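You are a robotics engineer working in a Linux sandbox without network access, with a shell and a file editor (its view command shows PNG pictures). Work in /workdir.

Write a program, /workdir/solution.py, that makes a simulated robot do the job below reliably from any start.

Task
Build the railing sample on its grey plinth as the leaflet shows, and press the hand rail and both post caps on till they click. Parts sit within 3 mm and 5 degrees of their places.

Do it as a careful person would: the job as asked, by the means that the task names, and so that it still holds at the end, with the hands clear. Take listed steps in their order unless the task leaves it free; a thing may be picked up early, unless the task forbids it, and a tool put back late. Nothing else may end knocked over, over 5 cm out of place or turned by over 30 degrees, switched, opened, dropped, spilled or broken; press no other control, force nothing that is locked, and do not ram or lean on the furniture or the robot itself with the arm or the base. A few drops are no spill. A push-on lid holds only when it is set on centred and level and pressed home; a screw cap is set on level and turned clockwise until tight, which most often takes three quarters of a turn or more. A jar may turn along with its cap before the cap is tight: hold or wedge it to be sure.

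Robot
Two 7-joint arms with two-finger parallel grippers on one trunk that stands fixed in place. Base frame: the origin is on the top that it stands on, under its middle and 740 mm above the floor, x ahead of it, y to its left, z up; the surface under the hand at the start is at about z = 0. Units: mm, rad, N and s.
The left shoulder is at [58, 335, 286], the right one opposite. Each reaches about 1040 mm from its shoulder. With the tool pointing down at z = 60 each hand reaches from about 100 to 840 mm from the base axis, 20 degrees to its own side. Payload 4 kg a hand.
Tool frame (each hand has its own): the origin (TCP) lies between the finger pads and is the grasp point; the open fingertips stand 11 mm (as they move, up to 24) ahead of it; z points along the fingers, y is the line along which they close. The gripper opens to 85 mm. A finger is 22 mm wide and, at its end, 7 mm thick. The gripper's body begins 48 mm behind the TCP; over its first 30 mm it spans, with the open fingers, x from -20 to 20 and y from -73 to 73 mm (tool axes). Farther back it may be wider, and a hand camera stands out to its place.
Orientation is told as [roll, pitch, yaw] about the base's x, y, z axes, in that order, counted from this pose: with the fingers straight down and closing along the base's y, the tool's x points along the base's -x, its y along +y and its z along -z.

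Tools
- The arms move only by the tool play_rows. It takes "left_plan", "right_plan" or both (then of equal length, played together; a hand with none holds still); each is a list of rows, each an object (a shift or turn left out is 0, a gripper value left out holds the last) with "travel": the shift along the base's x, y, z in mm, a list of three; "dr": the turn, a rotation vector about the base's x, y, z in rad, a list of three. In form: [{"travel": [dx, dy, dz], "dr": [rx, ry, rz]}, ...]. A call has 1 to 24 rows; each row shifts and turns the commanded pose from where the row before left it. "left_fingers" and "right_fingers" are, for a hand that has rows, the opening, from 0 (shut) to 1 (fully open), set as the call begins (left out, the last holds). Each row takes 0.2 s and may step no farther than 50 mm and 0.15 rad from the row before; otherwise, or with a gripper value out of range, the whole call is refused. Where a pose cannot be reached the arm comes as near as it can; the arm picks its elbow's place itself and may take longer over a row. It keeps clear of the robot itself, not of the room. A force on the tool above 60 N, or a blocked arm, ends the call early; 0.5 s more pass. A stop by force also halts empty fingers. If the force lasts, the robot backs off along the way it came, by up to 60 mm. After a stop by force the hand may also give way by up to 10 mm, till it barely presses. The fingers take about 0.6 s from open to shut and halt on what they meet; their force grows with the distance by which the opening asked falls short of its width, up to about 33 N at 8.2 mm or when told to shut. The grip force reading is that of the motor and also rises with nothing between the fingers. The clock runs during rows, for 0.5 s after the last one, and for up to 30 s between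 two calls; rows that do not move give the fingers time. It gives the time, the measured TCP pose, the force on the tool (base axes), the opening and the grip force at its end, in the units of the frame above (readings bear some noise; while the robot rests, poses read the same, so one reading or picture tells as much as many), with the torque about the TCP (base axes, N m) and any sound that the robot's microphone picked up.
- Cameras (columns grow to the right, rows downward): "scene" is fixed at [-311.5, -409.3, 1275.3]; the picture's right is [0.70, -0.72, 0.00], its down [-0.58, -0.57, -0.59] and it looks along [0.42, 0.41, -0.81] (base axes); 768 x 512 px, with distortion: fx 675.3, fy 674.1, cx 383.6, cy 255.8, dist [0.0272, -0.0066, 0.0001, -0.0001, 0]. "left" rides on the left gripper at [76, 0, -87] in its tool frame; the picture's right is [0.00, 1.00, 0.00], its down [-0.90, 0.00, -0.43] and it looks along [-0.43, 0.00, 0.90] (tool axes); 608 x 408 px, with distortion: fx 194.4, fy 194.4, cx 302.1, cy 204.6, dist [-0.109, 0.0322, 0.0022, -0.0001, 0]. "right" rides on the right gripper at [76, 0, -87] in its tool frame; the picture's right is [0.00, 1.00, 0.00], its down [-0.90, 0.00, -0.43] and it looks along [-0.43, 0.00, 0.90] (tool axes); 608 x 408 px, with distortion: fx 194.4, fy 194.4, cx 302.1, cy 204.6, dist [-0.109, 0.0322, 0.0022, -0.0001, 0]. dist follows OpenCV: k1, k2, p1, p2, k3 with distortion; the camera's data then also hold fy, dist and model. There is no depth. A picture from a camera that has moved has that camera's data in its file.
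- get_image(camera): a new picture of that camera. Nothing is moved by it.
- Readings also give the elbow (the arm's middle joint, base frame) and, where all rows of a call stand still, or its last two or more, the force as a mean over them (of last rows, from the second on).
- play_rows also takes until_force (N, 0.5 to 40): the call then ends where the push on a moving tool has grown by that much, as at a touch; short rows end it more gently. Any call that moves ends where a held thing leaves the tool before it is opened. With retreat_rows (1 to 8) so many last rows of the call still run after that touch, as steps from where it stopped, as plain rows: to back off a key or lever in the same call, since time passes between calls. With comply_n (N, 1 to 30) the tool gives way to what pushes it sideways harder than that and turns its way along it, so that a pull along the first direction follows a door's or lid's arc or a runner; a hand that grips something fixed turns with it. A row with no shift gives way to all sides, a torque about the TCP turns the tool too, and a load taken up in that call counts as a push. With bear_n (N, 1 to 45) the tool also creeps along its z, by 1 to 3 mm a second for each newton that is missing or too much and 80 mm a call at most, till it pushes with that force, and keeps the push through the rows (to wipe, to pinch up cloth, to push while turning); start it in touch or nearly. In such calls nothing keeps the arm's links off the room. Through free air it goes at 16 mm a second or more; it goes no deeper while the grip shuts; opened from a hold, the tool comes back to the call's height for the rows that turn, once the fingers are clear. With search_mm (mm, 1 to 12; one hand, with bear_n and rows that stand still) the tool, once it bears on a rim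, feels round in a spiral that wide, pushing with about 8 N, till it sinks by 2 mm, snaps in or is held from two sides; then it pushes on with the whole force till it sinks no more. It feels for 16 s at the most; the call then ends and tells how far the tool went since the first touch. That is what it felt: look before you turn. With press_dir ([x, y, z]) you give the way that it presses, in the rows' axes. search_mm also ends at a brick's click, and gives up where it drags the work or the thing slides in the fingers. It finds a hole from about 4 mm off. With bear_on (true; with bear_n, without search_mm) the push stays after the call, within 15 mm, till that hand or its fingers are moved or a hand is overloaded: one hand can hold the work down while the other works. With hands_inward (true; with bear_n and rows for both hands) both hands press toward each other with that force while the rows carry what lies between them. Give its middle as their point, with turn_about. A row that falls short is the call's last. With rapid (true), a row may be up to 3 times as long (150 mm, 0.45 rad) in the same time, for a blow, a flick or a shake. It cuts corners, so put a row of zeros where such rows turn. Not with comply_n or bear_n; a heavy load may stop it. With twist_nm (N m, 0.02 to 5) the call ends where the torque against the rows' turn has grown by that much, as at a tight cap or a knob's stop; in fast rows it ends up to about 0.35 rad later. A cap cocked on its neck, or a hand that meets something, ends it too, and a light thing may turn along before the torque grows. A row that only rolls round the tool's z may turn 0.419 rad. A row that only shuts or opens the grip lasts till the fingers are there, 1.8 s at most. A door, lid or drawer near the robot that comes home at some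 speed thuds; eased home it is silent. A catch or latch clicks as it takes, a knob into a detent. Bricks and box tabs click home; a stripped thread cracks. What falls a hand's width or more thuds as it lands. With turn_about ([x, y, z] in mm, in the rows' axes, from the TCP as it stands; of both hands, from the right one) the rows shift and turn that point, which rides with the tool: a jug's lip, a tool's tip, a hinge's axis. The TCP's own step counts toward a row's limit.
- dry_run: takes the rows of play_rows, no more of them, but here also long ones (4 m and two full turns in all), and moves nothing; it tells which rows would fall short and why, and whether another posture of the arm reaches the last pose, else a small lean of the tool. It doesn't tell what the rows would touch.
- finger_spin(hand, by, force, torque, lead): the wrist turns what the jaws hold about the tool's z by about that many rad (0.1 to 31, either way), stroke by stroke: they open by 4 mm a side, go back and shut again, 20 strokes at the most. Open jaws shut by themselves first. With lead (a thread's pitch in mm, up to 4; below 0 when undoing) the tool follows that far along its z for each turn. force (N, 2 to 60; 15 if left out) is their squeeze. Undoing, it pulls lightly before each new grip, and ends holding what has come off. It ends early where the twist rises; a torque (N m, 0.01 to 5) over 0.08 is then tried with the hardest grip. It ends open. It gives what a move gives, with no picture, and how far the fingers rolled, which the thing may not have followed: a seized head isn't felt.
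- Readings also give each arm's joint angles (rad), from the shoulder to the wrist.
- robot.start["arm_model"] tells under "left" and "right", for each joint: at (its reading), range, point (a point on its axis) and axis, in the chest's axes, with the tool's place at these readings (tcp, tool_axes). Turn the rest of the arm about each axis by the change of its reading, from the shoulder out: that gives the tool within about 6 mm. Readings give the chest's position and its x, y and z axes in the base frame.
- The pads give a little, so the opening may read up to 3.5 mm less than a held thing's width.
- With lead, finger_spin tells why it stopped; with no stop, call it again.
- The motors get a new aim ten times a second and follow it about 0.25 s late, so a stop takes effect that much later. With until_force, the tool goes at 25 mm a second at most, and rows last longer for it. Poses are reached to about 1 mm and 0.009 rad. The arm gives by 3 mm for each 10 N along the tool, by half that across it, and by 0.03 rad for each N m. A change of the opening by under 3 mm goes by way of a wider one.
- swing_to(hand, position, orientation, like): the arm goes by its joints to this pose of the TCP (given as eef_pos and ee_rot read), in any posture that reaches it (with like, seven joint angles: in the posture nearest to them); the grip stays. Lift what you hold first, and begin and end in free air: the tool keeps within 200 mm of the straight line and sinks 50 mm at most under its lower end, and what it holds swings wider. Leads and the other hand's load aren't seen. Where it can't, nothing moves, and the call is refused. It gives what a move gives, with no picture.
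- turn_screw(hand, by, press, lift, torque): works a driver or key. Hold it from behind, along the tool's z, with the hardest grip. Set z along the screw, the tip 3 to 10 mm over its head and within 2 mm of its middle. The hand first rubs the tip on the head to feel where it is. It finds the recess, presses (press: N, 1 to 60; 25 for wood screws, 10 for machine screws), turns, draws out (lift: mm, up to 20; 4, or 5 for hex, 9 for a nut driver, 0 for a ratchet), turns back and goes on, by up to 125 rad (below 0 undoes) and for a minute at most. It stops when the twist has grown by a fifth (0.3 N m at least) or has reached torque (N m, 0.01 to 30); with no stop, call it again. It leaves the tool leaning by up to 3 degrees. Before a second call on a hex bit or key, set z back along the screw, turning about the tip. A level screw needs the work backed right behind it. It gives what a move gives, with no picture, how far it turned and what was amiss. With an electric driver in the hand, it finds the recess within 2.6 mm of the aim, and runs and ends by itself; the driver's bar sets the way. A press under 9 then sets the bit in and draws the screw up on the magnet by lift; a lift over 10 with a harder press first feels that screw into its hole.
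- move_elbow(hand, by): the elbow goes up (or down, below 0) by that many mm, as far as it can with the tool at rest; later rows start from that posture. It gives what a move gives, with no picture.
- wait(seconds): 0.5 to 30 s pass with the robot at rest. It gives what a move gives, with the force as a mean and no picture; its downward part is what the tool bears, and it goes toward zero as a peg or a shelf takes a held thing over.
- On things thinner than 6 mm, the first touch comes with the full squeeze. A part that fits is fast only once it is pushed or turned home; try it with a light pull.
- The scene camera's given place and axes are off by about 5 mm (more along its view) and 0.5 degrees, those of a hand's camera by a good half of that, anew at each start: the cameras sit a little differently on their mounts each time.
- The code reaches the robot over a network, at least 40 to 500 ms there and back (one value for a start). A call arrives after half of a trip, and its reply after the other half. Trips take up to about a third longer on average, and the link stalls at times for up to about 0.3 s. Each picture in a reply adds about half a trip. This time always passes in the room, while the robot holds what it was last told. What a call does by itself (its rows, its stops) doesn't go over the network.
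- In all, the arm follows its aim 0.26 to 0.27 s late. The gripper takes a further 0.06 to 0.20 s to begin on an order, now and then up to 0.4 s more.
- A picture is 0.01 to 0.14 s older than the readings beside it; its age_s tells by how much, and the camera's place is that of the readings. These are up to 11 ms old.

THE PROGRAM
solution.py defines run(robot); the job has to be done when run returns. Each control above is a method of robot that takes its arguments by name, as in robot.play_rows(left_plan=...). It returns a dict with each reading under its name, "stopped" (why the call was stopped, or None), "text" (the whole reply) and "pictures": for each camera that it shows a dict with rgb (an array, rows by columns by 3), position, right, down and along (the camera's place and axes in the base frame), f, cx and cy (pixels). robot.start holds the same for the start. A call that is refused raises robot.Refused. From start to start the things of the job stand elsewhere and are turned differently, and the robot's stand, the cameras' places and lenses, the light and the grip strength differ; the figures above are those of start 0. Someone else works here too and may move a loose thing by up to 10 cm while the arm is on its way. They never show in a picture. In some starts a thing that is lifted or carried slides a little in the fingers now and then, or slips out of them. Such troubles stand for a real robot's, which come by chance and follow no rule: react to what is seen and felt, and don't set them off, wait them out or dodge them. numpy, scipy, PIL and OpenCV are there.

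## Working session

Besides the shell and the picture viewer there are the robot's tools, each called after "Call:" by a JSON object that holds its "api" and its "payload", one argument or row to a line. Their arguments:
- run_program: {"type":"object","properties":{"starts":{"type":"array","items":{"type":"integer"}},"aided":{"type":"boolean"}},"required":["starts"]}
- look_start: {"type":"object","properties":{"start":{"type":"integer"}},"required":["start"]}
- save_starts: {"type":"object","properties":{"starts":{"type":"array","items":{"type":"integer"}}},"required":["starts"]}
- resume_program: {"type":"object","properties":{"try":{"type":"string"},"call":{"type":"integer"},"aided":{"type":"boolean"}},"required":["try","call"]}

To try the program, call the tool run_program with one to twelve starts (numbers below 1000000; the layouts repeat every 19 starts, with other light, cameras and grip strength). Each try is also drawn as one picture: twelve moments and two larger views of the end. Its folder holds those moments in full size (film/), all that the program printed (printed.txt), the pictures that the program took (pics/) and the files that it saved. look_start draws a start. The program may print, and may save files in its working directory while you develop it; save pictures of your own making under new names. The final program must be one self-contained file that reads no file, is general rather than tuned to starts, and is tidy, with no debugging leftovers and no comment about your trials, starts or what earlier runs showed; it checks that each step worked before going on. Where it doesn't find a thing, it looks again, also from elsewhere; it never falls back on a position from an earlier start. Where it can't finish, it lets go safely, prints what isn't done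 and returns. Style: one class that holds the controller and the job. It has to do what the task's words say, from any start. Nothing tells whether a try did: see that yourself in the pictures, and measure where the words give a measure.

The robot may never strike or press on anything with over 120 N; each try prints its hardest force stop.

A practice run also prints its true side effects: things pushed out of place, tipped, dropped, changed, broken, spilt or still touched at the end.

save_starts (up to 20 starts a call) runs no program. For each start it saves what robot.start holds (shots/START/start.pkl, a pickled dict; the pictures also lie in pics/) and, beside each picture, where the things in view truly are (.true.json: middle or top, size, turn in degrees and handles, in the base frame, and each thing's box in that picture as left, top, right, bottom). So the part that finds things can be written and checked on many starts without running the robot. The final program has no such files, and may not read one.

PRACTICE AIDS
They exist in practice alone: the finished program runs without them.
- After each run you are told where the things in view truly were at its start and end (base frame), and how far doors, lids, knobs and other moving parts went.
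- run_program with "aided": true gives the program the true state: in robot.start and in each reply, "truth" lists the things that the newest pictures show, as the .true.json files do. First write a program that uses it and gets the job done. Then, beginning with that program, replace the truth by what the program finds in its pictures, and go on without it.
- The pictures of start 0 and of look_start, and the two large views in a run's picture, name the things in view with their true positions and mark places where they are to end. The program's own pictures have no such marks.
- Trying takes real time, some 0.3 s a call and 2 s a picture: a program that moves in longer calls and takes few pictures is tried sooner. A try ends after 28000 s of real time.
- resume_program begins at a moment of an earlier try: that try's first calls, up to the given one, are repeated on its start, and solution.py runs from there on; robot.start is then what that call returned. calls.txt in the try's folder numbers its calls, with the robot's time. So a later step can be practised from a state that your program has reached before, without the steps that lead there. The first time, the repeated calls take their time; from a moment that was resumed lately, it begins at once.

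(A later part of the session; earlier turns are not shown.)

```bash
cd /workdir && cat src/i_handle.py
```

```text
    # ------------------------------------------------------------------------ picking up

    def pick_up(self, plan):
        """Look at the part from over it, grip it and lift it off."""
        hand, thing, grasp, width = plan.hand, plan.thing, plan.grasp, HOLDS[plan.thing.kind][0]
        thing.pose, tool = plan.frame, plan.pick.tools[-1]
        self.fingers(hand, plan.pick.opening)
        tips = heights_of(placed(finger_boxes(plan.pick.opening), tool))[0]
        clear = min(heights_of(boxes_of([thing]))[1] - tips, 45) + 8
        self.approach(hand, raised(tool, clear + (70 if "rail" in thing.kind else 6)))
        racked = thing.kind == "baluster" and thing.pose[2, 2] > 0.9
        found = self.fit(thing, self.snap(hand), (4, 4, 0.01, 1e-4, 1e-4, 1e-4) if racked else ON_TABLE,
                         self.others(thing))
        if found is None:
            self.lose(thing)
            self.mirages.append(thing.pose)
            raise Trouble(f"the {thing.kind} is not where it was")
        thing.pose = found
        if distance(found, plan.frame) > 12:
            raise Trouble(f"the {thing.kind} has been moved")
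        tool = self.grip_frame(thing) @ grasp
        self.settle(hand, raised(tool, clear))
        if (self.slide(hand, tool, step=4, until_force=5) or self.force(hand) > 4
                or abs(self.fingers(hand, 0) - width) > 2.5):
            self.lose(thing)
            self.fingers(hand, plan.pick.opening)
            raise Trouble(f"the fingers did not get round the {thing.kind}")
        in_hand, axes = inverse(self.tool(hand)) @ thing.pose, inverse(grasp)[:3, :3]
        axes = turn((0, Rotation.from_matrix(in_hand[:3, :3] @ axes.T).as_rotvec()[1], 0)) @ axes
        self.held, self.in_hand, self.clicked = thing, pose(in_hand[:3, 3] * (1, 0, 1), axes), False
        view, tool = self.snap(hand), self.tool(hand)
        seen = self.fit(thing, view, (1, 0.5, 1, 0.01, 0.02, 0.01), self.others(thing), tool[:3, :3], (3, 2, 2))
        self.gripped = self.in_hand
        self.misread = np.eye(4) if seen is None else inverse(tool) @ seen @ inverse(self.in_hand)
        self.marks = landmarks(view, self.as_seen(), self.others(thing))
        if self.slide(hand, raised(self.aim[hand], 14), step=4, until_force=15):
            raise Trouble(f"the {thing.kind} cannot be lifted")

    def as_seen(self):
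        """The held part where the camera should see it."""
        return changed(self.held, pose=self.tool(self.hand) @ self.misread @ self.in_hand)

    def seen_slid(self, view, swivelled):
        """The held part's pose in the view, if it has slid straight down, or also swivelled between the pads."""
        tool, thing = self.tool(self.hand), self.as_seen()
        drops = np.arange(-3, headroom(thing.kind), 3)
        slides, doubt, axes = [(0, drop, 0) for drop in drops], (0.3, 0.3, 4, 0.003, 0.003, 0.003), np.eye(3)
        if swivelled:
            slides = [(side, drop, 0) for side in (-6, 0, 6) for drop in drops[1::3]]
            slides += [(0, drop, angle) for angle in (-0.3, -0.2, -0.1, 0.1, 0.2, 0.3) for drop in drops[1::2]]
            doubt, axes = (4, 0.5, 4, 0.01, 0.08, 0.01), tool[:3, :3]
        starts = [raised(tool @ pose((side, 0, 0), turn((0, angle, 0))) @ self.misread @ self.gripped, -drop)
                  for side, drop, angle in slides]
        return self.fit(thing, view, doubt, self.others(self.held), axes, starts=starts)

    def check_hold(self, view):
        """Allow for what the held part has slid in the fingers: tell whether it has, or None if it does not show."""
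        if self.marks and still_there(view, self.marks) > 0.68:
            return False
        tool, others, best = self.tool(self.hand), self.others(self.held), self.as_seen()
        old, slid = evidence(best, [view], others), None
        for found in (self.seen_slid(view, swivelled) for swivelled in (False, True)):
            if found is not None:
                new, slid = evidence(changed(best, pose=found), [view], others), bool(slid)
                if new.support > old.support + 0.1 and new.support * new.seen > 1.05 * old.support * old.seen:
                    best.pose, old, slid = found, new, True
        if slid:
            self.in_hand, self.marks = inverse(tool @ self.misread) @ best.pose, landmarks(view, best, others)
            self.held.pose = tool @ self.in_hand
        return slid

    def hold_is_poor(self):
        """Whether the held part has slid halfway out of the fingers, or hangs askew in them."""
        thing, gripped = self.held, self.tool(self.hand) @ self.gripped
        drop = gripped[2, 3] - thing.pose[2, 3]
        skew = apply(raised(gripped, -drop), thing.shape.points) - apply(thing.pose, thing.shape.points)
        overlap = heights_of(thing.shape.boxes)[1] - HOLDS[thing.kind][1]
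        return drop > overlap / 2 or np.linalg.norm(skew, axis=1).max() > 8

    def trust_hold(self, view):
        """Tell whether the part has slid a little in the fingers; one that has slid far is to be gripped anew."""
        slid = self.check_hold(view)
        if (slid is None or self.hold_is_poor()) and self.regrips < 2:
            self.regrips += 1
            raise Trouble(f"the {self.held.kind} has slid in the fingers")
        return slid

    def drag(self, plan):
        """Draw a part into the open, where the fingers can get round it."""
        hand, thing, (_, start, end) = plan.hand, plan.thing, plan.leg.tools
        self.failed.append(end)
        self.park(other_hand(hand), plan.room)
        self.fingers(hand, 0)
        self.approach(hand, raised(start, min(heights_of(boxes_of([thing]))[1] - middle_of(thing)[2], 40) + 8))
        self.lose(thing, nudged(thing.pose, (end - start)[:3, 3]))
        if self.slide(hand, start, step=2, until_force=4):
            self.slide(hand, raised(self.tool(hand), -2))
        self.slide(hand, nudged(self.aim[hand], (end - start)[:3, 3]), step=4, until_force=15)

    # ------------------------------------------------------------------------ setting on

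    def take_aim(self, seat, thorough):
        """Look at the held part and at what it is to be set on."""
        view, host = self.snap(self.hand), seat.host
        self.trust_hold(view)
        if self.follow_build(view, thorough):
            view = self.snap(self.hand)
            self.trust_hold(view)
        if host.kind != "plinth":
            found = self.fit(host, view, (1, 1, 0.1, 0.002, 0.002, 0.01), self.others(host), reaches=(3, 2, 2))
            host.pose = host.pose if found is None else found
        seat.pose = host.pose @ seat.offset

    def shift_part(self, goal, step, force):
        """Move the held part towards a pose; tell whether it met that much resistance."""
        return self.slide(self.hand, goal @ inverse(self.in_hand), step, until_force=force)

    def feel_down(self, seat, height):
        """Lower the held part slowly till it bears: a rail more gently, lest a touch at its end swivel it."""
        return self.shift_part(over_seat(seat, height), *((0.7, 2) if "rail" in self.held.kind else (1.7, 5)))

    def height_over(self, seat):
        return self.held.pose[2, 3] - seat.pose[2, 3]

    def lower(self, seat):
        """Bring the held part down till it bears, slowly wherever it has to enter."""
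        first, last = seat.entries[0] - 8, seat.entries[-1] + 5
        if self.height_over(seat) > first > last and self.feel_down(seat, first):
            return
        if self.height_over(seat) > last + 3 and self.shift_part(over_seat(seat, last), 5, 5):
            return
        self.feel_down(seat, -6)

    def probe(self, seat):
        """Try round about the place where the held part is blocked; tell whether it has found its way on."""
        blocked, aimed = self.height_over(seat), seat.pose
        ring = [(1, 0), (-1, 0), (0, 1), (0, -1), (0.7, 0.7), (-0.7, -0.7), (0.7, -0.7), (-0.7, 0.7)]
        for radius, (x, y) in itertools.product((1.3, 2.6), ring):
            seat.pose = aimed @ pose((radius * x, radius * y, 0))
            self.shift_part(over_seat(seat, blocked + 2.5), 1.5, 4)
            self.feel_down(seat, blocked - 6)
            if self.clicked or self.height_over(seat) < blocked - 2.5:
                return True
        seat.pose = aimed
        return False

    def press_home(self, seat):
        """Push the held part home: lightly, or harder and harder till it clicks; tell whether it is home."""
        snaps = self.held.kind in SNAPPING
        for force in (12, 18, 25) if snaps else (10,):
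            self.shift_part(over_seat(seat, -force / 2 - 6), 1.5, force)
            if self.clicked:
                break
        return self.clicked or not snaps

    def insert(self, seat):
        """Set the held part on from just over its seat, and push it home; tell whether it got there."""
        self.settle(self.hand, over_seat(seat, seat.entries[0] + 6) @ inverse(self.in_hand))
        for _ in range(5):
            self.lower(seat)
            if self.clicked or self.height_over(seat) < (4.5 if self.held.kind in SNAPPING else 2.5):
                return self.press_home(seat)
            if not (self.trust_hold(self.snap(self.hand)) or self.probe(seat)):
                break
        return self.clicked

    def turn_in(self, seat, height, yaw):
        """Turn a rail that hangs askew between the posts into line, shifted lengthwise if one of its ends catches."""
        aimed = seat.pose
        for shift in (0, 1.5, -1.5, 3, -3):
            seat.pose = aimed @ pose((shift, 0, 0))
            self.settle(self.hand, over_seat(seat, height, yaw) @ inverse(self.in_hand))
            if not self.shift_part(over_seat(seat, height), 4, 4):
                return True
            self.shift_part(over_seat(seat, height, yaw), 4, 8)
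        return False

    def back_out(self, seat, way):
        """Take the held part back along its way in, from its present height on."""
        for step in itertools.dropwhile(lambda step: step[0] < self.height_over(seat) + 3, way[::-1]):
            self.shift_part(over_seat(seat, *step), 5, 8)

    def work_in(self, seat, way):
        """Take the held part from over its seat along its way in; back out if it does not get home."""
        try:
            if len(way) > 1 and self.height_over(seat) > way[1][0] + 20:
                self.shift_part(over_seat(seat, *way[1]), 6, 4)
            for thorough in (False, True):
                self.take_aim(seat, thorough)
                if (len(way) == 1 or self.turn_in(seat, *way[1])) and self.insert(seat):
                    return
                blocked = self.height_over(seat)
                self.back_out(seat, way[1:] or way)
            for skirt in self.all_of("skirt") if self.held.kind == "sleeve" and blocked < 25 else ():
                skirt.built &= distance(skirt.pose, seat.pose) > 20  # it is in the way, and has to be set anew
            raise Trouble(f"the {self.held.kind} does not go on")
        except Trouble:
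            if self.held is not None:
                self.back_out(seat, way)
            raise

    def let_go(self, plan, doubt):
        """Open the fingers, draw back, and see where the part has stayed."""
        thing, self.held = self.held, None
        self.fingers(plan.hand, plan.put.opening)
        self.withdraw(plan.hand, 60)
        thing.pose, others = plan.seat.pose, self.others(thing)
        view = self.sight(thing, others, 45 if thing.kind == "skirt" else 12, self.snap(plan.hand))
        found = self.fit(thing, view, doubt, others)
        if found is None:
            self.lose(thing)
            raise Trouble(f"the {thing.kind} did not stay where it was set")
        thing.pose = found
        return view

    def set_on(self, plan):
        """Carry the held part to its seat, set it on, let go, and see that it sits right."""
        thing, seat = self.held, plan.seat
        if math.dist(middle_of(thing)[:2], seat.pose[:2, 3]) < 10:
            self.shift_part(over_seat(seat, *plan.way[-1]), 5, 8)
        else:
            self.bring(over_seat(seat, *plan.way[0]))
        self.work_in(seat, plan.way)
        view = self.let_go(plan, (3, 3, 3, 0.03, 0.03, 0.05))
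        self.follow_build(view)
        home = seat.host.pose @ seat.offset
        off = inverse(home) @ thing.pose
        if not self.clicked and (off[2, 3] > 3.5 or math.hypot(*off[:2, 3]) > 5 or off[2, 2] < math.cos(0.075)):
            raise Trouble(f"the {thing.kind} does not sit right")
        thing.pose, thing.built, self.clicked, self.regrips = home, True, False, 0

    def set_down(self, plan):
        """Carry the held part to a spare place, lower it till it bears, and let go."""
        try:
            self.bring(over_seat(plan.seat, *plan.way[0]))
        except Trouble:
            self.bad_spots.append(plan.seat.pose[:2, 3])
            raise
        if self.check_hold(self.snap(plan.hand)):
            self.shift_part(over_seat(plan.seat, *plan.way[0]), 4, 5)
        self.shift_part(over_seat(plan.seat, -20), 2.5, 5)
        self.let_go(plan, ON_TABLE)

    # ------------------------------------------------------------------------ the job

    def open_seats(self, kind):
        """The seats for this kind of part that are ready and still empty."""
        seats = [final_seat(kind, host, pose((x, 0, z), yaw=yaw), entries)
                 for part, host_kind, places, entries in STEPS if part == kind for x, z, yaw in places
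                 for host in self.all_of(host_kind) if host.built or host_kind == "plinth"]
        return [seat for seat in seats
                if not any(thing.built and distance(thing.pose, seat.pose) < 12 for thing in self.all_of(kind))]

    def seat_of(self, thing):
        """The open seat in or on which a part lies, if any."""
        upright = max((thing.pose @ change)[2, 2] for change in symmetries(thing.kind))
        for seat in self.open_seats(thing.kind):
            offset = middle_of(thing) - middle_of(changed(thing, pose=seat.pose))
            if math.hypot(*offset[:2]) < 7 and -4 < offset[2] < seat.entries[0] + 18 and upright > 0.8:
                return seat
        return None

    def carry(self, plan):
        """Do one plan, and remember the tool's pose at which it went wrong, if it does."""
        leg = plan.pick
        try:
            self.park(other_hand(plan.hand), plan.room)
            self.pick_up(plan)
            leg = plan.put
            (self.set_on if plan.seat.host else self.set_down)(plan)
        except Trouble:
            self.failed.append(leg.tools[-1])
            raise

    def put_down(self):
        """Set the held part, if there is one, down on a free place."""
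        if self.held is not None:
            plan = self.plan_put_down()
            if plan is None:
                raise Trouble(f"there is no room to put the {self.held.kind} down")
            self.set_down(plan)

    def recover(self):
        """Get the hand empty and clear, and find out how things stand."""
        self.put_down()
        self.withdraw(self.hand, 45)
        if self.doubtful:
            self.look_again()

    def add_part(self, kind):
        """Set one part of this kind on, or bring it to where it can be taken from; one on the plinth comes first."""
        things, seats = [thing for thing in self.all_of(kind) if not thing.built], self.open_seats(kind)
        if not things:
            self.doubtful = self.doubtful or [seats[0].pose[:2, 3]]
            raise Trouble(f"no {kind} is to be found")
        things = [thing for thing in things if clearance(boxes_of([thing]), boxes_of(self.built())) < 10][:1] or things
        seat = self.seat_of(things[0])
        if seat and self.clicked:
            things[0].pose, things[0].built, self.clicked = seat.pose, True, False
        elif plan := (self.plan(things, [seat] if seat else seats) or self.plan_clearing(things[0])
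                      or self.plan_stopover(things, seats)):
            self.carry(plan)
        elif plan := self.plan_drag(things[0]):
            self.drag(plan)
            raise Trouble(f"the {kind} had to be drawn into the open")
        else:
            self.mirages.append(things[0].pose)
            self.lose(things[0])
            raise Trouble(f"no grasp suits the {kind}")

    def build(self):
        """Go through the leaflet's steps; after a mishap, recover and try again."""
        self.survey()
        troubles, unsettled = collections.Counter(), False
        while kind := next((kind for kind, *_ in STEPS if self.open_seats(kind)), None):
            try:
                if unsettled:
                    self.recover()
                else:
                    self.add_part(kind)
                unsettled = False
            except (Trouble, self.robot.Refused) as trouble:
                troubles[kind] += 1
                unsettled = True
                if troubles[kind] > 8 + KIT[kind][0]:
                    raise
                print(f"Trying again: {trouble}.")

    def stand_clear(self):
        """Let go of what is still held, on a support, and take both hands away from the work."""
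        hand = self.hand
        with contextlib.suppress(Trouble, self.robot.Refused):
            self.put_down()
        if self.held is not None:
            width, self.held = HOLDS[self.held.kind][0], None
            self.slide(hand, raised(self.tool(hand), 20 - self.tool(hand)[2, 3]), step=5, until_force=4)
            self.fingers(hand, width + 10)
        with contextlib.suppress(Trouble, self.robot.Refused):
            self.withdraw(hand, 30)
            self.park(hand)

    def do_job(self):
        try:
            self.build()
        except (Trouble, self.robot.Refused) as trouble:
            print(f"Giving up: {trouble}.")
        finally:
            self.stand_clear()
        placed_kinds = [thing.kind for thing in self.things if thing.built]
        undone = [f"{KIT[kind][0] - placed_kinds.count(kind)} x {kind}" for kind, *_ in STEPS
                  if placed_kinds.count(kind) < KIT[kind][0]]
        print("Not set on: " + ", ".join(undone) + "." if undone else "The railing is built.")


def run(robot):
    RailingBuilder(robot).do_job()
```

```bash
cd /workdir && cat src/g_seeing.py
```

```text
    # ------------------------------------------------------------------------ looking

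    def view_of(self, name, picture):
        """A picture with its colours scaled so that the table reads 100 in each, and all about its camera."""
        image = picture["rgb"] * (100 / self.white[name])
        table = image[::2, ::2][is_table(image[::2, ::2])]
        if len(table) > 1500:
            image *= 100 / np.median(table, axis=0)
        robot = [MAST] + [self.robot_boxes(hand) for hand in HANDS if hand != name]
        if name in HANDS:
            robot += [self.base[name], arm_boxes(self.shoulder[name], self.angles(name))[:1],
                      placed(finger_boxes(self.state[name + "_width"]), self.tool(name))]
        return SimpleNamespace(hand=name, camera=camera_pose(picture) @ self.mounts.get(name, np.eye(4)),
                               image=image.astype(np.float32), own_boxes=np.vstack(robot), dist=picture["dist"],
                               focal=np.array([picture["f"], picture["fy"]]),
                               centre=np.array([picture["cx"], picture["cy"]]))

    def snap(self, camera):
        return self.view_of(camera, self.call("get_image", camera=camera)["pictures"][camera])

    def overlook(self, hand, spot, roll, height):
        """A free posture with the hand upright and its camera about over the spot."""
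        shoulder, options = self.shoulder[hand], []
        for yaw, dx, dy in itertools.product(np.arange(12) * math.pi / 6, (0, -50, 50), (0, -50, 50, -100, 100)):
            tool = pose((spot[0] + dx, spot[1] + dy, height), turn(UP * yaw) @ DOWN_AXES)
            tool[:2, 3] -= (tool[:3, :3] @ self.camera_seat[:3, 3])[:2]
            angles = arm_angles(shoulder, tool)
            if angles is not None:
                options.append((math.hypot(dx, dy) + 50 * abs(angles[6] - roll), angles))
        carried, obstacles = self.carried(hand), self.obstacles(hand)
        for _, angles in sorted(options, key=lambda option: option[0]):
            if self.gap(hand, [angles], carried, obstacles) > MARGIN:
                return angles
        return None

    def sweep(self, middle, columns, height):
        """Take pictures from above, along two lines across the table round y = middle."""
        left_end = min(middle + 480, self.far_y - 130)
        lines = np.arange(left_end, left_end - 1000, -230)
        views = []
        for hand in HANDS:
            mine = [y for y in lines if (y > -60) == (hand == "left")]
            if mine:
                self.park(other_hand(hand))
            mine = mine if hand == "right" else mine[::-1]
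            for x, roll, ys in zip(columns, (1.3, -1.3), (mine, mine[::-1])):
                for y in ys:
                    angles = self.overlook(hand, (x, y), roll if hand == "left" else -roll, height)
                    if angles is not None and self.route(hand, angles):
                        self.travel(hand, angles)
                        views.append(self.snap(hand))
        return views

    def guesses(self, kind, rests, maps_at, area, free, count, doubt=ON_TABLE):
        """Things of this kind at the places, and in those of the resting poses, that match the plan maps best."""
        ranked = []
        for rest in rests:
            upright, lying = abs(rest[2, 2]) > 0.999, abs(rest[2, 2]) < 0.001
            period = 2 * math.pi / (SHAPES[kind].turns if upright else 1)
            alike = 1 if kind != "sleeve" else 4 if upright else 2 if lying else 1
            yaws = (-0.5, 0.5) if kind == "leaflet" else (0, period / alike)
            ranked += [(score, [place @ pose(yaw=k * period / alike) @ rest for k in range(alike)])
                       for score, place in likely_places(kind, rest, maps_at, area, free, yaws, count)]
        ranked = sorted(ranked, key=lambda pair: -pair[0])[:count * min(len(rests), 3)]
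        return [new_thing(kind, at, doubt) for _, poses in ranked for at in poses]

    def fallen_guesses(self, kind, maps_at, area, count):
        """Guesses at a part that may have come to rest anyhow: on the table, on the plinth, in a hole or a seat."""
        things, floors = [], [(0, np.ones(area[2:], bool))]
        floors += [(PLINTH_TOP, ~uncovered(area, grown(boxes_of([plinth]), 20))) for plinth in self.all_of("plinth")]
        for level, free in floors if kind in HOLDS else floors[:1]:
            for rests, doubt in (([np.eye(4)] + fallen_poses(kind), ON_TABLE), (leaning_poses(kind), LEANING)):
                things += self.guesses(kind, [raised(rest, level) for rest in rests], maps_at, area, free, count, doubt)
        things += [new_thing(kind, hole) for hole in self.rack_holes() if kind == "baluster"]
        return things + [new_thing(kind, over_seat(seat, height), LEANING / 3)
                         for seat in self.open_seats(kind) for height in (0, *seat.entries)]

    def rack_holes(self):
        return [rack.pose @ pose((k * RACK_PITCH, 0, RACK_FLOOR)) for rack in self.all_of("rack") for k in range(-3, 4)]

    def weigh(self, thing, views, others):
        """Fit a thing to the views that are nearest to it, and tell how well they bear it out."""
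        near = sorted(views, key=lambda view: distance(view.camera, thing.pose))[:7]
        refine([thing], near, others)
        if thing.kind in ("sleeve", "leaflet") and 0.2 < evidence(thing, near, others).merit < 0.7:
            refine([thing], near, others, reaches=(14, 14, 14, 10, 10, 8, 6, 4, 2.5, 2))
        return evidence(thing, near, others)

    def find(self, kinds, views, area, least=0.45, fallen=False):
        """Search the area for the missing things of these kinds, and add those that the views bear out."""
        flat = [thing for thing in self.things if fallen and thing.kind not in ("leaflet", "sleeve", "baluster")]
        for view in views:
            view.open = unblocked(view, self.others(*flat), flat)
        maps_at = functools.cache(lambda z: plan_maps(views, area, z))
        for kind in [kind for kind in kinds if kind in self.missing()]:
            count, free = KIT[kind][0] - len(self.all_of(kind)) + 3, uncovered(area, grown(boxes_of(self.things), 6))
            things = (self.fallen_guesses(kind, maps_at, area, count) if fallen
                      else self.guesses(kind, [np.eye(4)], maps_at, area, free, count))
            merits = []
            for thing in things:
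                proof = self.weigh(thing, views, self.things)
                mirages = sum(distance(thing.pose, at) < 8 for at in self.mirages)
                merits.append(proof.merit * (proof.seen > 12) - 0.06 * (thing.doubt is not ON_TABLE) - 0.1 * mirages)
            for merit, thing in sorted(zip(merits, things), key=lambda pair: -pair[0]):
                if kind in self.missing() and merit > least and self.has_room(thing):
                    self.take_in(thing, views)

    def take_in(self, thing, views):
        """Add a thing to the list, in the best of the poses that look much like its own."""
        trials = [thing] + [changed(thing, pose=at) for at in lookalikes(thing, 4)]
        thing = max(trials, key=lambda trial: self.weigh(trial, views, self.things).presence)
        if thing.kind == "sleeve" and thing.pose[2, 2] > 0.9:
            thing.pose = turned_to_brackets(thing, views, self.things)
        self.things.append(thing)
        boxes = boxes_of([thing])
        self.clutter = self.clutter[[box[3] > 100 or clearance(box[None], boxes) > 5 for box in self.clutter]]

    def has_room(self, thing):
        """Whether a thing can be where it seems to be, given all the others."""
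        holders = ("rack", "bottom rail") if thing.kind == "baluster" and thing.pose[2, 2] > 0.99 else ()
        boxes = boxes_of([other for other in self.things if other.kind not in holders])
        return (clearance(boxes_of([thing]), np.vstack([boxes, MAST])) > (-20 if self.seat_of(thing) else -5)
                and apply(thing.pose, thing.shape.points)[:, 2].min() > -5
                and all(distance(thing.pose, twin.pose) > 12 for twin in self.all_of(thing.kind)))

    def calibrate(self, views):
        """Fit all that is known so far together with the cameras' seats on the hands."""
        if self.things:
            refine(self.things, views, reaches=(18, 18, 14, 14, 10, 10, 8, 6, 4, 3, 2), mounts=self.mounts)

    def missing(self):
        return [kind for kind, (count, _) in KIT.items() if len(self.all_of(kind)) < count]

    def all_found(self):
        return set(self.missing()) <= {"leaflet"}

    def survey(self):
        """Look the table over until every part is found, then map whatever else stands on it."""
        for hand in HANDS:
            self.slide(hand, raised(self.tool(hand), max(1, 330 - self.tool(hand)[2, 3])))
        views, middle = [view for view in self.views if view.hand in HANDS], self.far_y - 500
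        for columns, shift in (((200, 470), 0), ((120, 350), -115), ((280, 560), -230)):
            views += self.sweep(middle + shift, columns, 330)
            area = search_area((-60, middle + shift - 700), (self.far_x, self.far_y))
            self.things = []
            self.find(["plinth", "leaflet"], views, area, least=0.3)
            for kinds in (["hand rail", "bottom rail", "top rail", "rack", "light", "skirt", "cap"], ["top rail"]):
                self.calibrate(views)
                self.find(kinds, views, area)
            self.find(["block"], views, area)
            self.find(["sleeve"], views, area)
            self.things += [new_thing("baluster", hole) for hole in self.rack_holes()]
            self.calibrate(views)
            if self.all_found():
                break
        if not self.all_of("plinth"):
            raise Trouble("the plinth is not to be found")
        for view in views:
            view.open = unblocked(view, self.things)
        known = np.vstack([boxes_of(self.things), *self.base.values(), MAST[:3], self.room[1:]])
        self.clutter = np.vstack([clutter_boxes(views, area, uncovered(area, grown(known, 12))),
                                  slab(0, 290, 2000, 500, at=(0, area[1] - 500))])

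    def lose(self, thing, since=None):
        """Strike a thing off the list, and note that it has to be looked for along its way."""
        self.things = self.others(thing)
        since = thing.pose if since is None else since
        self.doubtful += list(np.linspace(thing.pose[:2, 3], since[:2, 3], int(distance(thing.pose, since) / 60) + 1))

    def look_again(self):
        """Look the doubtful spots over, and then farther and farther round them, till all is accounted for."""
        spots, views = np.array(self.doubtful), []
        self.searches += 1
        grid = spots[0] + (np.mgrid[-8:8, -10:10].reshape(2, -1).T + (self.searches / 2) % 1) * 150
        grid = grid[(grid[:, 0] > -20) & (grid[:, 0] < self.far_x) & (grid[:, 1] < self.far_y - 40)]
        apart = np.linalg.norm(grid[:, None] - spots, axis=-1).min(1)
        for near, far, least in ((-1, 155, 0.67), (155, 280, 0.62), (280, 430, 0.57)):
            stations = list(grid[(apart > near) & (apart <= far)])
            for hand in (self.hand, other_hand(self.hand)):
                views += self.visit(hand, stations)
            area = search_area(np.maximum(spots.min(0) - far - 50, (-60, -2000)),
                               np.minimum(spots.max(0) + far + 50, (self.far_x, self.far_y)))
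            self.find_build(views)
            for thing in self.others(*self.built(), *self.all_of("leaflet")):
                if np.linalg.norm(spots - thing.pose[:2, 3], axis=1).min() < far + 50:
                    before, proof = thing.pose, self.weigh(thing, views, self.others(thing))
                    if proof.seen <= 12 or proof.presence < 0.5:
                        thing.pose = before
                    if proof.seen > 12 and proof.presence < 0.35:
                        self.things = self.others(thing)
            self.find([kind for kind in KIT if kind != "leaflet"], views, area,
                      max(0.45, least - 0.05 * self.searches), fallen=True)
            if self.all_found():
                self.doubtful, self.searches = [], 0
                return
        if self.searches < 3:
            raise Trouble("not to be found: " + ", ".join(self.missing()))

    def find_build(self, views):
        """Find the plinth again with all that is built on it, if the views show that it has moved."""
        whole, others = joined(self.built()), self.others(*self.built())
        trials = [changed(whole)]
        proofs = [self.weigh(trials[0], views, others)]
        if proofs[0].seen < 40:
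            return
        if proofs[0].support < 0.55:
            area = search_area(whole.pose[:2, 3] - 320, whole.pose[:2, 3] + 320)
            for view in views:
                view.open = unblocked(view, others)
            yaws, maps_at = yaw_of(whole.pose) + np.array([-0.8, 0.8]), lambda z: plan_maps(views, area, z)
            places = likely_places("plinth", np.eye(4), maps_at, area, 1, yaws, 4)
            trials += [changed(whole, pose=at) for _, at in places]
            proofs += [self.weigh(trial, views, others) for trial in trials[1:]]
        self.shift_build(trials[np.argmax([proof.support for proof in proofs])].pose)

    def visit(self, hand, stations):
        """Take pictures from over those of the stations that suit this hand, and strike them off."""
        side, views = 1 if hand == "left" else -1, []
        todo = [spot for spot in stations if side * spot[1] > -260 and math.dist(spot, self.shoulder[hand][:2]) < 760]
        while todo:
            spot = min(todo, key=lambda spot: math.dist(spot, self.tool(hand)[:2, 3]))
            todo = [other for other in todo if other is not spot]
            self.park(other_hand(hand))
            angles = self.overlook(hand, spot, self.angles(hand)[6], 290)
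            if angles is not None and self.route(hand, angles):
                self.travel(hand, angles)
                views.append(self.snap(hand))
                stations[:] = [other for other in stations if other is not spot]
        return views

    def past_load(self, view):
        """The view, with what the hand holds counted among the things that block it."""
        return changed(view, own_boxes=np.vstack([view.own_boxes, boxes_of([self.held] if self.held else [])]))

    def sight(self, thing, others, enough, view):
        """The view, or another that shows more of a thing if it shows too little; the hand steps aside for that."""
        hand, start = self.hand, self.aim[self.hand]
        carried, obstacles = self.carried(hand), self.obstacles(hand)
        views = [view]
        for step in ((0, 70, -20), (0, -70, -20), (-60, 0, -20), (60, 0, -20), (0, 0, -70)):
            if evidence(thing, views[-1:], others).seen > enough:
                break
            path = [raised(start, 20), nudged(start, np.r_[(start[:3, :3] @ step)[:2], -step[2]])]
            chain = self.postures(hand, poses_between(path, 15))
            if chain and self.gap(hand, chain, carried, obstacles) > 8 and self.follow(hand, path):
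                views.append(self.past_load(self.snap(hand)))
                self.follow(hand, [path[0], start])
        return max(views, key=lambda view: evidence(thing, [view], others).seen)

    def fit(self, thing, view, doubt, others, axes=np.eye(3), reaches=(6, 4, 2.5, 2), starts=None):
        """The pose of a thing in a fresh view, or None if the view does not show it about where it should be."""
        if starts is None:
            starts = [nudged(thing.pose, side * 4 * axes[:, k]) for k in range(3) if doubt[k] >= 4 for side in (-1, 1)]
            starts += lookalikes(thing, 12) if doubt is ON_TABLE else []
        best, highest = None, 0.42
        for start in [thing.pose] + starts:
            trial = changed(thing, pose=start, doubt=np.array(doubt), doubt_axes=axes)
            refine([trial], [view], others, reaches)
            proof = evidence(trial, [view], others)
            merit = (proof.support + proof.presence) / 2 - 0.04 * (start is not thing.pose)
            if merit > highest and proof.seen > 4:
                best, highest = trial.pose, merit
        return best

    def built(self):
        """The plinth and all that is built on it."""
        return self.all_of("plinth") + [thing for thing in self.things if thing.built]

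    def shift_build(self, plinth_pose):
        change = plinth_pose @ inverse(self.built()[0].pose)
        for thing in self.built():
            thing.pose = change @ thing.pose

    def follow_build(self, view, thorough=False):
        """See where the plinth stands now: close to where it was, or else by a better look; tell if it took that."""
        whole, others, view = joined(self.built()), self.others(*self.built(), self.held), self.past_load(view)
        found = self.fit(whole, view, (1.5, 1.5, 0.3, 0.001, 0.001, 0.004), others, reaches=(4, 2.5, 2))
        thorough |= found is None or evidence(changed(whole, pose=found), [view], others).support < 0.6
        if thorough:
            found = self.fit(whole, self.sight(whole, others, 130, view), (4, 4, 0.3, 0.001, 0.001, 0.02), others)
        if found is None:
            self.doubtful.append(whole.pose[:2, 3])
            raise Trouble("the plinth is not where it was")
        self.shift_build(found)
        return thorough
```

```bash
cd /workdir && cat src/b_shapes.py
```

```text
# ---------------------------------------------------------------------------- models of the parts

def loft(levels, at=(0, 0), sides=4, hole=False, rings=None, upright=True):
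    """Edges of an upright solid, or hole, given by its levels (z, half length, half width).

    An edge is (start, end, normal of one face, normal of the other, whether the surface is smooth there).
    """
    angles = (np.arange(sides) + 0.5) * 2 * math.pi / sides
    corners = np.c_[np.cos(angles), np.sin(angles)] * (math.sqrt(2) if sides == 4 else 1)
    loops = [np.c_[corners * (hx, hy) + at, np.full(sides, z)] for z, hx, hy in levels]
    walls = [unit(np.cross(np.roll(a, -1, 0) - a, b - a)) * (-1 if hole else 1) for a, b in zip(loops, loops[1:])]
    faces = [np.tile(-UP, (sides, 1))] + walls + [np.tile(UP, (sides, 1))]
    edges = [(loops[k][i], loops[k][(i + 1) % sides], faces[k][i], faces[k + 1][i], False)
             for k in (range(len(loops)) if rings is None else rings) for i in range(sides)]
    if upright and not hole:
        edges += [(loops[k][i], loops[k + 1][i], wall[i - 1], wall[i], sides > 4)
                  for k, wall in enumerate(walls) for i in range(sides)]
    return edges


def slab(z0, z1, hx, hy=None, at=(0, 0)):
    """A box as a row of middle, half sizes and axes."""
    return [at[0], at[1], (z0 + z1) / 2, hx, hx if hy is None else hy, (z1 - z0) / 2, 1, 0, 0, 0, 1, 0, 0, 0, 1]


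def placed(boxes, at):
    boxes = np.asarray(boxes, float)
    return np.c_[apply(at, boxes[:, :3]), boxes[:, 3:6], (at[:3, :3] @ boxes[:, 6:].reshape(-1, 3, 3)).reshape(-1, 9)]


def grown(boxes, by):
    return boxes + np.r_[0, 0, 0, by, by, by, np.zeros(9)]


def block(z0, z1, hx, hy=None, **more):
    hy = hx if hy is None else hy
    return loft([(z0, hx, hy), (z1, hx, hy)], **more)


def bore(z0, z1, radius, x=0.0, rings=(1,)):
    return block(z0, z1, radius, at=(x, 0), sides=12, hole=True, rings=rings)


def tube_walls(height, outer, inner):
    mid, half = (outer + inner) / 2, (outer - inner) / 2
    return [slab(0, height, *sizes, at=at) for s in (-1, 1)
            for sizes, at in (((half, outer), (s * mid, 0)), ((outer, half), (0, s * mid)))]


def make_shape(edges, boxes, spacing, turns):
    """Points along the edges, the boxes that fill the part, and how many turns about z leave it alike."""
    points, tangents, normals, smooth, lengths = [], [], [], [], []
    for a, b, n1, n2, is_smooth in edges:
        length = np.linalg.norm(b - a)
        count = max(1, round(length / spacing))
        trim = min(1.0, length / 4)
        for s in trim + (np.arange(count) + 0.5) / count * (length - 2 * trim):
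            points.append(a + (b - a) * s / length)
            tangents.append((b - a) / length)
            normals.append((n1, n2))
            smooth.append(is_smooth)
            lengths.append(length / count)
    boxes = np.array(boxes, float)
    inner = np.vstack([box[:3] + CORNERS / 2 * box[3:6] @ box[6:].reshape(3, 3).T for box in boxes])
    return SimpleNamespace(points=np.array(points), tangents=np.array(tangents), normals=np.array(normals),
                           smooth=np.array(smooth), lengths=np.array(lengths), boxes=boxes, inner=inner, turns=turns)


def plinth_shape():
    edges, boxes = block(0, PLINTH_TOP, 199.4, 49.4), [slab(0, PLINTH_TOP, 199.4, 49.4)]
    for side in (-1, 1):
        post, pin = (side * POST_X, 0), (side * PIN_X, 0)
        edges += loft([(POST_FOOT, 17.3, 17.3), (119.4, 17.3, 17.3), (STUB_TOP, 13.6, 13.6)], at=post)
        edges += block(PLINTH_TOP, POST_FOOT, 20.8, at=post, upright=False)
        edges += loft([(PLINTH_TOP, 3.5, 3.5), (PIN_TOP - 2, 3.5, 3.5), (PIN_TOP, 1.9, 1.9)], at=pin, sides=12)
        boxes += [slab(PLINTH_TOP, 119.4, 17.3, at=post), slab(119.4, STUB_TOP, 13.6, at=post),
                  slab(PLINTH_TOP, PIN_TOP, 2.4, at=pin)]
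    return make_shape(edges, boxes, 6, 2)


def sleeve_shape(tube=True):
    edges, boxes = [], []
    if tube:
        edges = block(0, SLEEVE_TOP, 21.9) + block(0, SLEEVE_TOP, 18.15, hole=True, rings=(1,))
        boxes = tube_walls(SLEEVE_TOP, 21.9, 18.15)
    for shelf in (LOWER_SHELF, UPPER_SHELF):
        edges += block(shelf - 4, shelf + 12, 7, 18, at=(29, 0), rings=(0,))
        boxes += [slab(shelf - 4, shelf, 7, 18, at=(29, 0))]
        boxes += [slab(shelf, shelf + 12, 7, 1.2, at=(29, side * 16.8)) for side in (-1, 1)]
    return make_shape(edges, boxes, 5, 1)


def rail_shape(height):
    holes = [edge for k in range(-3, 4) for edge in bore(0, height, 7.7, k * HOLE_PITCH)]
    return make_shape(block(0, height, 127, 14) + holes, [slab(0, height, 127, 14)], 6, 2)


def part_shapes():
    card = pose((0, 0, 135), turn((0, -math.pi / 3, 0)))
    card_edges = [(apply(card, a), apply(card, b), card[:3, :3] @ n1, card[:3, :3] @ n2, False)
                  for a, b, n1, n2, _ in block(-2, 0, 150, 210, rings=(1,), upright=False)]
    return {
        "plinth": plinth_shape(),
        "leaflet": make_shape(card_edges, placed([slab(-160, 0, 150, 210)], card), 12, 1),
        "rack": make_shape(block(0, 30, 128.2, 25.6), [slab(0, 30, 128.2, 25.6)], 6, 2),
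        "sleeve": sleeve_shape(),
        "bottom rail": rail_shape(27),
        "top rail": rail_shape(18),
        "hand rail": make_shape(block(14, 21.2, 126, 21) + block(0, 14, 112, 17.5, rings=(0,)),
                                [slab(14, 21.2, 126, 21), slab(0, 14, 112, 17.5)], 6, 2),
        "light": make_shape(block(0, 12, 17.2, rings=(0,)) + block(12, 34, 21.8) + block(34, 41, 12.3),
                            [slab(0, 12, 17.2), slab(12, 34, 21.8), slab(34, 41, 12.3)], 4, 4),
        "cap": make_shape(loft([(0, 26.9, 26.9), (13.5, 26.9, 26.9), (25.5, 4.2, 4.2)]),
                          [slab(0, 13.5, 26.9), slab(13.5, 19.5, 15), slab(19.5, 25.5, 4.2)], 4, 4),
        "skirt": make_shape(block(0, 18, 27.9) + block(0, 18, 22.9, hole=True), tube_walls(18, 27.9, 22.9), 4, 4),
        "block": make_shape(block(0, 24, 11) + bore(0, 24, 4.3, rings=(0, 1)), [slab(0, 24, 11)], 3, 4),
        "baluster": make_shape(loft([(0, 4.8, 4.8), (3, 6.9, 6.9), (123, 6.9, 6.9), (126, 4.8, 4.8)], sides=16),
                               [slab(0, 124, 6.4, 2.6), slab(0, 124, 2.6, 6.4), slab(0, 126, 4.8)], 6, 12),
    }


SHAPES = part_shapes()


def finger_reach(opening):
    """How far the fingertips stand ahead of the TCP."""
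    return math.sqrt(57.5 ** 2 - (opening / 2 - 5.5) ** 2) - 33


def finger_boxes(opening):
    """The fingers and their links in the tool's frame."""
    tip, gap = finger_reach(opening), opening / 2
    boxes = [slab(-95, -46, 20, 62 + 11 * opening / 85)]
    for back, front, thick, wide in ((14, 0, 8, 11), (28, 14, 11, 11), (38, 28, 17, 13), (tip + 46, 38, 31, 19)):
        boxes += [slab(tip - back, tip - front, wide, thick / 2, at=(0, s * (gap + thick / 2))) for s in (-1, 1)]
    return np.array(boxes)


# How many there are of each, and its colour in a picture in which the table reads 100, 100, 100.
KIT = {"plinth": (1, (133, 112, 117)), "leaflet": (1, (195, 166, 176)), "hand rail": (1, (83, 52, 43)),
       "bottom rail": (1, (164, 140, 147)), "top rail": (1, (101, 88, 93)), "rack": (1, (140, 101, 77)),
       "sleeve": (2, (150, 126, 126)), "light": (2, (123, 100, 89)), "skirt": (2, (172, 150, 160)),
       "cap": (2, (228, 195, 206)), "block": (2, (196, 170, 182)), "baluster": (7, (45, 38, 38))}


def new_thing(kind, at, doubt=ON_TABLE):
    return SimpleNamespace(kind=kind, shape=SHAPES[kind], pose=at, doubt=doubt, doubt_axes=np.eye(3), built=False)


def changed(thing, **changes):
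    return SimpleNamespace(**{**vars(thing), **changes})


def boxes_of(things):
    return np.vstack([NO_BOXES] + [placed(thing.shape.boxes, thing.pose) for thing in things])


def joined(things):
    """One thing made of all these, in the frame of the first."""
    frames = [inverse(things[0].pose) @ thing.pose for thing in things]
    parts = [(apply(frame, shape.points), shape.tangents @ frame[:3, :3].T, shape.normals @ frame[:3, :3].T,
              shape.smooth, shape.lengths, placed(shape.boxes, frame), apply(frame, shape.inner))
             for frame, shape in zip(frames, (thing.shape for thing in things))]
    names = ("points", "tangents", "normals", "smooth", "lengths", "boxes", "inner")
    return changed(things[0], shape=SimpleNamespace(**dict(zip(names, map(np.concatenate, zip(*parts))))))


def corners_of(boxes):
    return boxes[:, None, :3] + CORNERS * boxes[:, None, 3:6] @ boxes[:, 6:].reshape(-1, 3, 3).transpose(0, 2, 1)


def heights_of(boxes):
    """The lowest and the highest point of the boxes."""
    heights = corners_of(boxes)[..., 2]
    return heights.min(), heights.max()


@functools.cache
def symmetries(kind):
    """The changes of a part's frame that leave the part as it is."""
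    shape = SHAPES[kind]
    turns = [pose(yaw=k * 2 * math.pi / shape.turns) for k in range(shape.turns)]
    flip = pose(UP * heights_of(shape.boxes)[1], DOWN_AXES)
    return turns + [flip @ each for each in turns if kind in ("skirt", "block", "baluster")]


def resting(kind, axes):
    """The part turned like this, with its lowest point on the table and its middle over the origin."""
    points = SHAPES[kind].points @ axes.T
    return pose(np.r_[-(points.min(0) + points.max(0))[:2] / 2, -points[:, 2].min()], axes)


@functools.cache
def fallen_poses(kind):
    """The other ways than upright in which a part can rest on a flat top."""
    quarter = math.pi / 2
    tilts = {"sleeve": [(quarter, 0), (-quarter, 0), (0, quarter), (0, -quarter)], "baluster": [(0, quarter)],
             "block": [(0, quarter)], "skirt": [(0, quarter)], "light": [(0, quarter), (0, math.pi)],
             "cap": [(0, quarter), (0, math.pi - 0.49), (0, math.pi)], "bottom rail": [(quarter, 0)],
             "top rail": [(quarter, 0)], "hand rail": [(math.pi, 0)]}
    return [resting(kind, turn((*tilt, 0))) for tilt in tilts.get(kind, [])]


@functools.cache
def leaning_poses(kind):
    """The ways in which a part can lean on something, in steps that move its ends by about a finger's width."""
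    step = min(0.35, 32 / np.ptp(SHAPES[kind].points, axis=0).max())
    last = {"sleeve": 2.2, "light": math.pi, "cap": math.pi}.get(kind, 0.7 if "rail" in kind else math.pi / 2)
    axes = [(0, 1, 0), (0, -1, 0), (1, 0, 0), (-1, 0, 0)][:4 if kind == "sleeve" else kind in HOLDS]
    return [resting(kind, turn(np.multiply(axis, tilt))) for axis in axes for tilt in np.arange(step, last, step)]


# How each part is held: the width between the fingers, and how low on the part the fingertips may reach.
HOLDS = {"skirt": (56, 4), "block": (22, 8), "sleeve": (44, 156), "bottom rail": (28, 6), "baluster": (14, 93),
         "top rail": (28, 3), "hand rail": (42, 5), "light": (44, 16), "cap": (54, 2.5)}

# The leaflet's steps: the part, what it is set on, its seats there (x, z, yaw), and the heights over
# a seat at which it has to find its way into, onto or between something.
STEPS = [("skirt", "plinth", [(-POST_X, PLINTH_TOP, 0), (POST_X, PLINTH_TOP, 0)], (98, 4)),
         ("block", "plinth", [(-PIN_X, PLINTH_TOP, 0), (PIN_X, PLINTH_TOP, 0)], (10,)),
         ("sleeve", "plinth", [(-POST_X, POST_FOOT, 0), (POST_X, POST_FOOT, math.pi)], (94, 14)),
         ("bottom rail", "plinth", [(0, POST_FOOT + LOWER_SHELF, 0)], (12,)),
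         ("baluster", "bottom rail", [(k * HOLE_PITCH, 5, 0) for k in range(-3, 4)], (22,)),
         ("top rail", "plinth", [(0, POST_FOOT + UPPER_SHELF, 0)], (54, 15)),
         ("hand rail", "top rail", [(0, 8, 0)], (32, 10)),
         ("light", "sleeve", [(0, SLEEVE_TOP - 12, 0)], (12,)),
         ("cap", "light", [(0, 34, 0)], (7,))]
SNAPPING = ("hand rail", "cap")


def grasp_pose(kind, pitch, offset):
    """The tool's pose in the part's frame, pitched about the line on which the fingers close."""
    width, lowest = HOLDS[kind]
    axes = turn((0, pitch, 0)) @ DOWN_AXES
    tip = np.array([offset + 6 * axes[0, 2], 0, lowest + 11 * abs(math.sin(pitch))])
    return pose(tip - finger_reach(width - 2) * axes[:, 2], axes)


@functools.cache
def grasps_of(kind, upright):
    """The ways to hold a part, as (cost, grasp); a positive pitch raises the camera's side."""
    styles = [(pitch, 0) for pitch in (0, 0.2, 0.4, 0.6, 0.8)]
    if kind == "skirt":
        styles += [(0.5, 16), (0.6, 12), (0.7, 7)]
    if "rail" in kind:
        styles += [(pitch, offset) for pitch in (0, 0.3) for offset in (-50, -25, 25, 50)]
    elif not upright:
        styles = [(pitch, max(0, 6 * math.sin(pitch) + 11 * abs(math.cos(pitch)) + 2.6 - HOLDS[kind][0] / 2))
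                  for pitch in np.arange(0.4, 2.8, 0.195)]
    styles = {(pitch * (6 - side) + abs(offset) / 20, side * pitch, side * offset)
              for pitch, offset in styles for side in (1, -1)}
    return [(cost, pose(yaw=quarter * math.pi / 2) @ grasp_pose(kind, pitch, offset))
            for cost, pitch, offset in sorted(styles) for quarter in range(0, 4, 2 if "rail" in kind else 1)]


def headroom(kind):
    """The gap under a carried part: more than it can slide in the fingers."""
    return max(22, heights_of(SHAPES[kind].boxes)[1] - HOLDS[kind][1] + 3)


def final_seat(kind, host, offset, entries):
    """A part's place, with its ways in as (height, yaw): the bottom rail turns in under the upper brackets."""
    ways = [[(entries[0] + headroom(kind), 0)]]
    if kind == "bottom rail":
        ways = [[(195, yaw), (24, yaw), (24, 0)] for yaw in (0.4, -0.4)]
    return SimpleNamespace(host=host, offset=offset, pose=host.pose @ offset, entries=entries, ways=ways)


def spare_seat(kind, at):
    """A place on the table for the time being."""
    return SimpleNamespace(host=None, pose=at, ways=[[(headroom(kind), 0)]])


def middle_of(thing):
    return apply(thing.pose, UP * heights_of(thing.shape.boxes)[1] / 2)


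def over_seat(seat, height, yaw=0.0):
    return nudged(seat.pose, UP * height, UP * yaw)


def poses_between(poses, step):
    """Poses along the straight lines that join these."""
    out = [poses[0]]
    for a, b in zip(poses, poses[1:]):
        shift, spin = b[:3, 3] - a[:3, 3], turn_between(a, b)
        count = int(max(np.linalg.norm(shift), 150 * np.linalg.norm(spin)) / step) + 1
        out += [nudged(a, shift * k / count, spin * k / count) for k in range(1, count + 1)]
    return out
```

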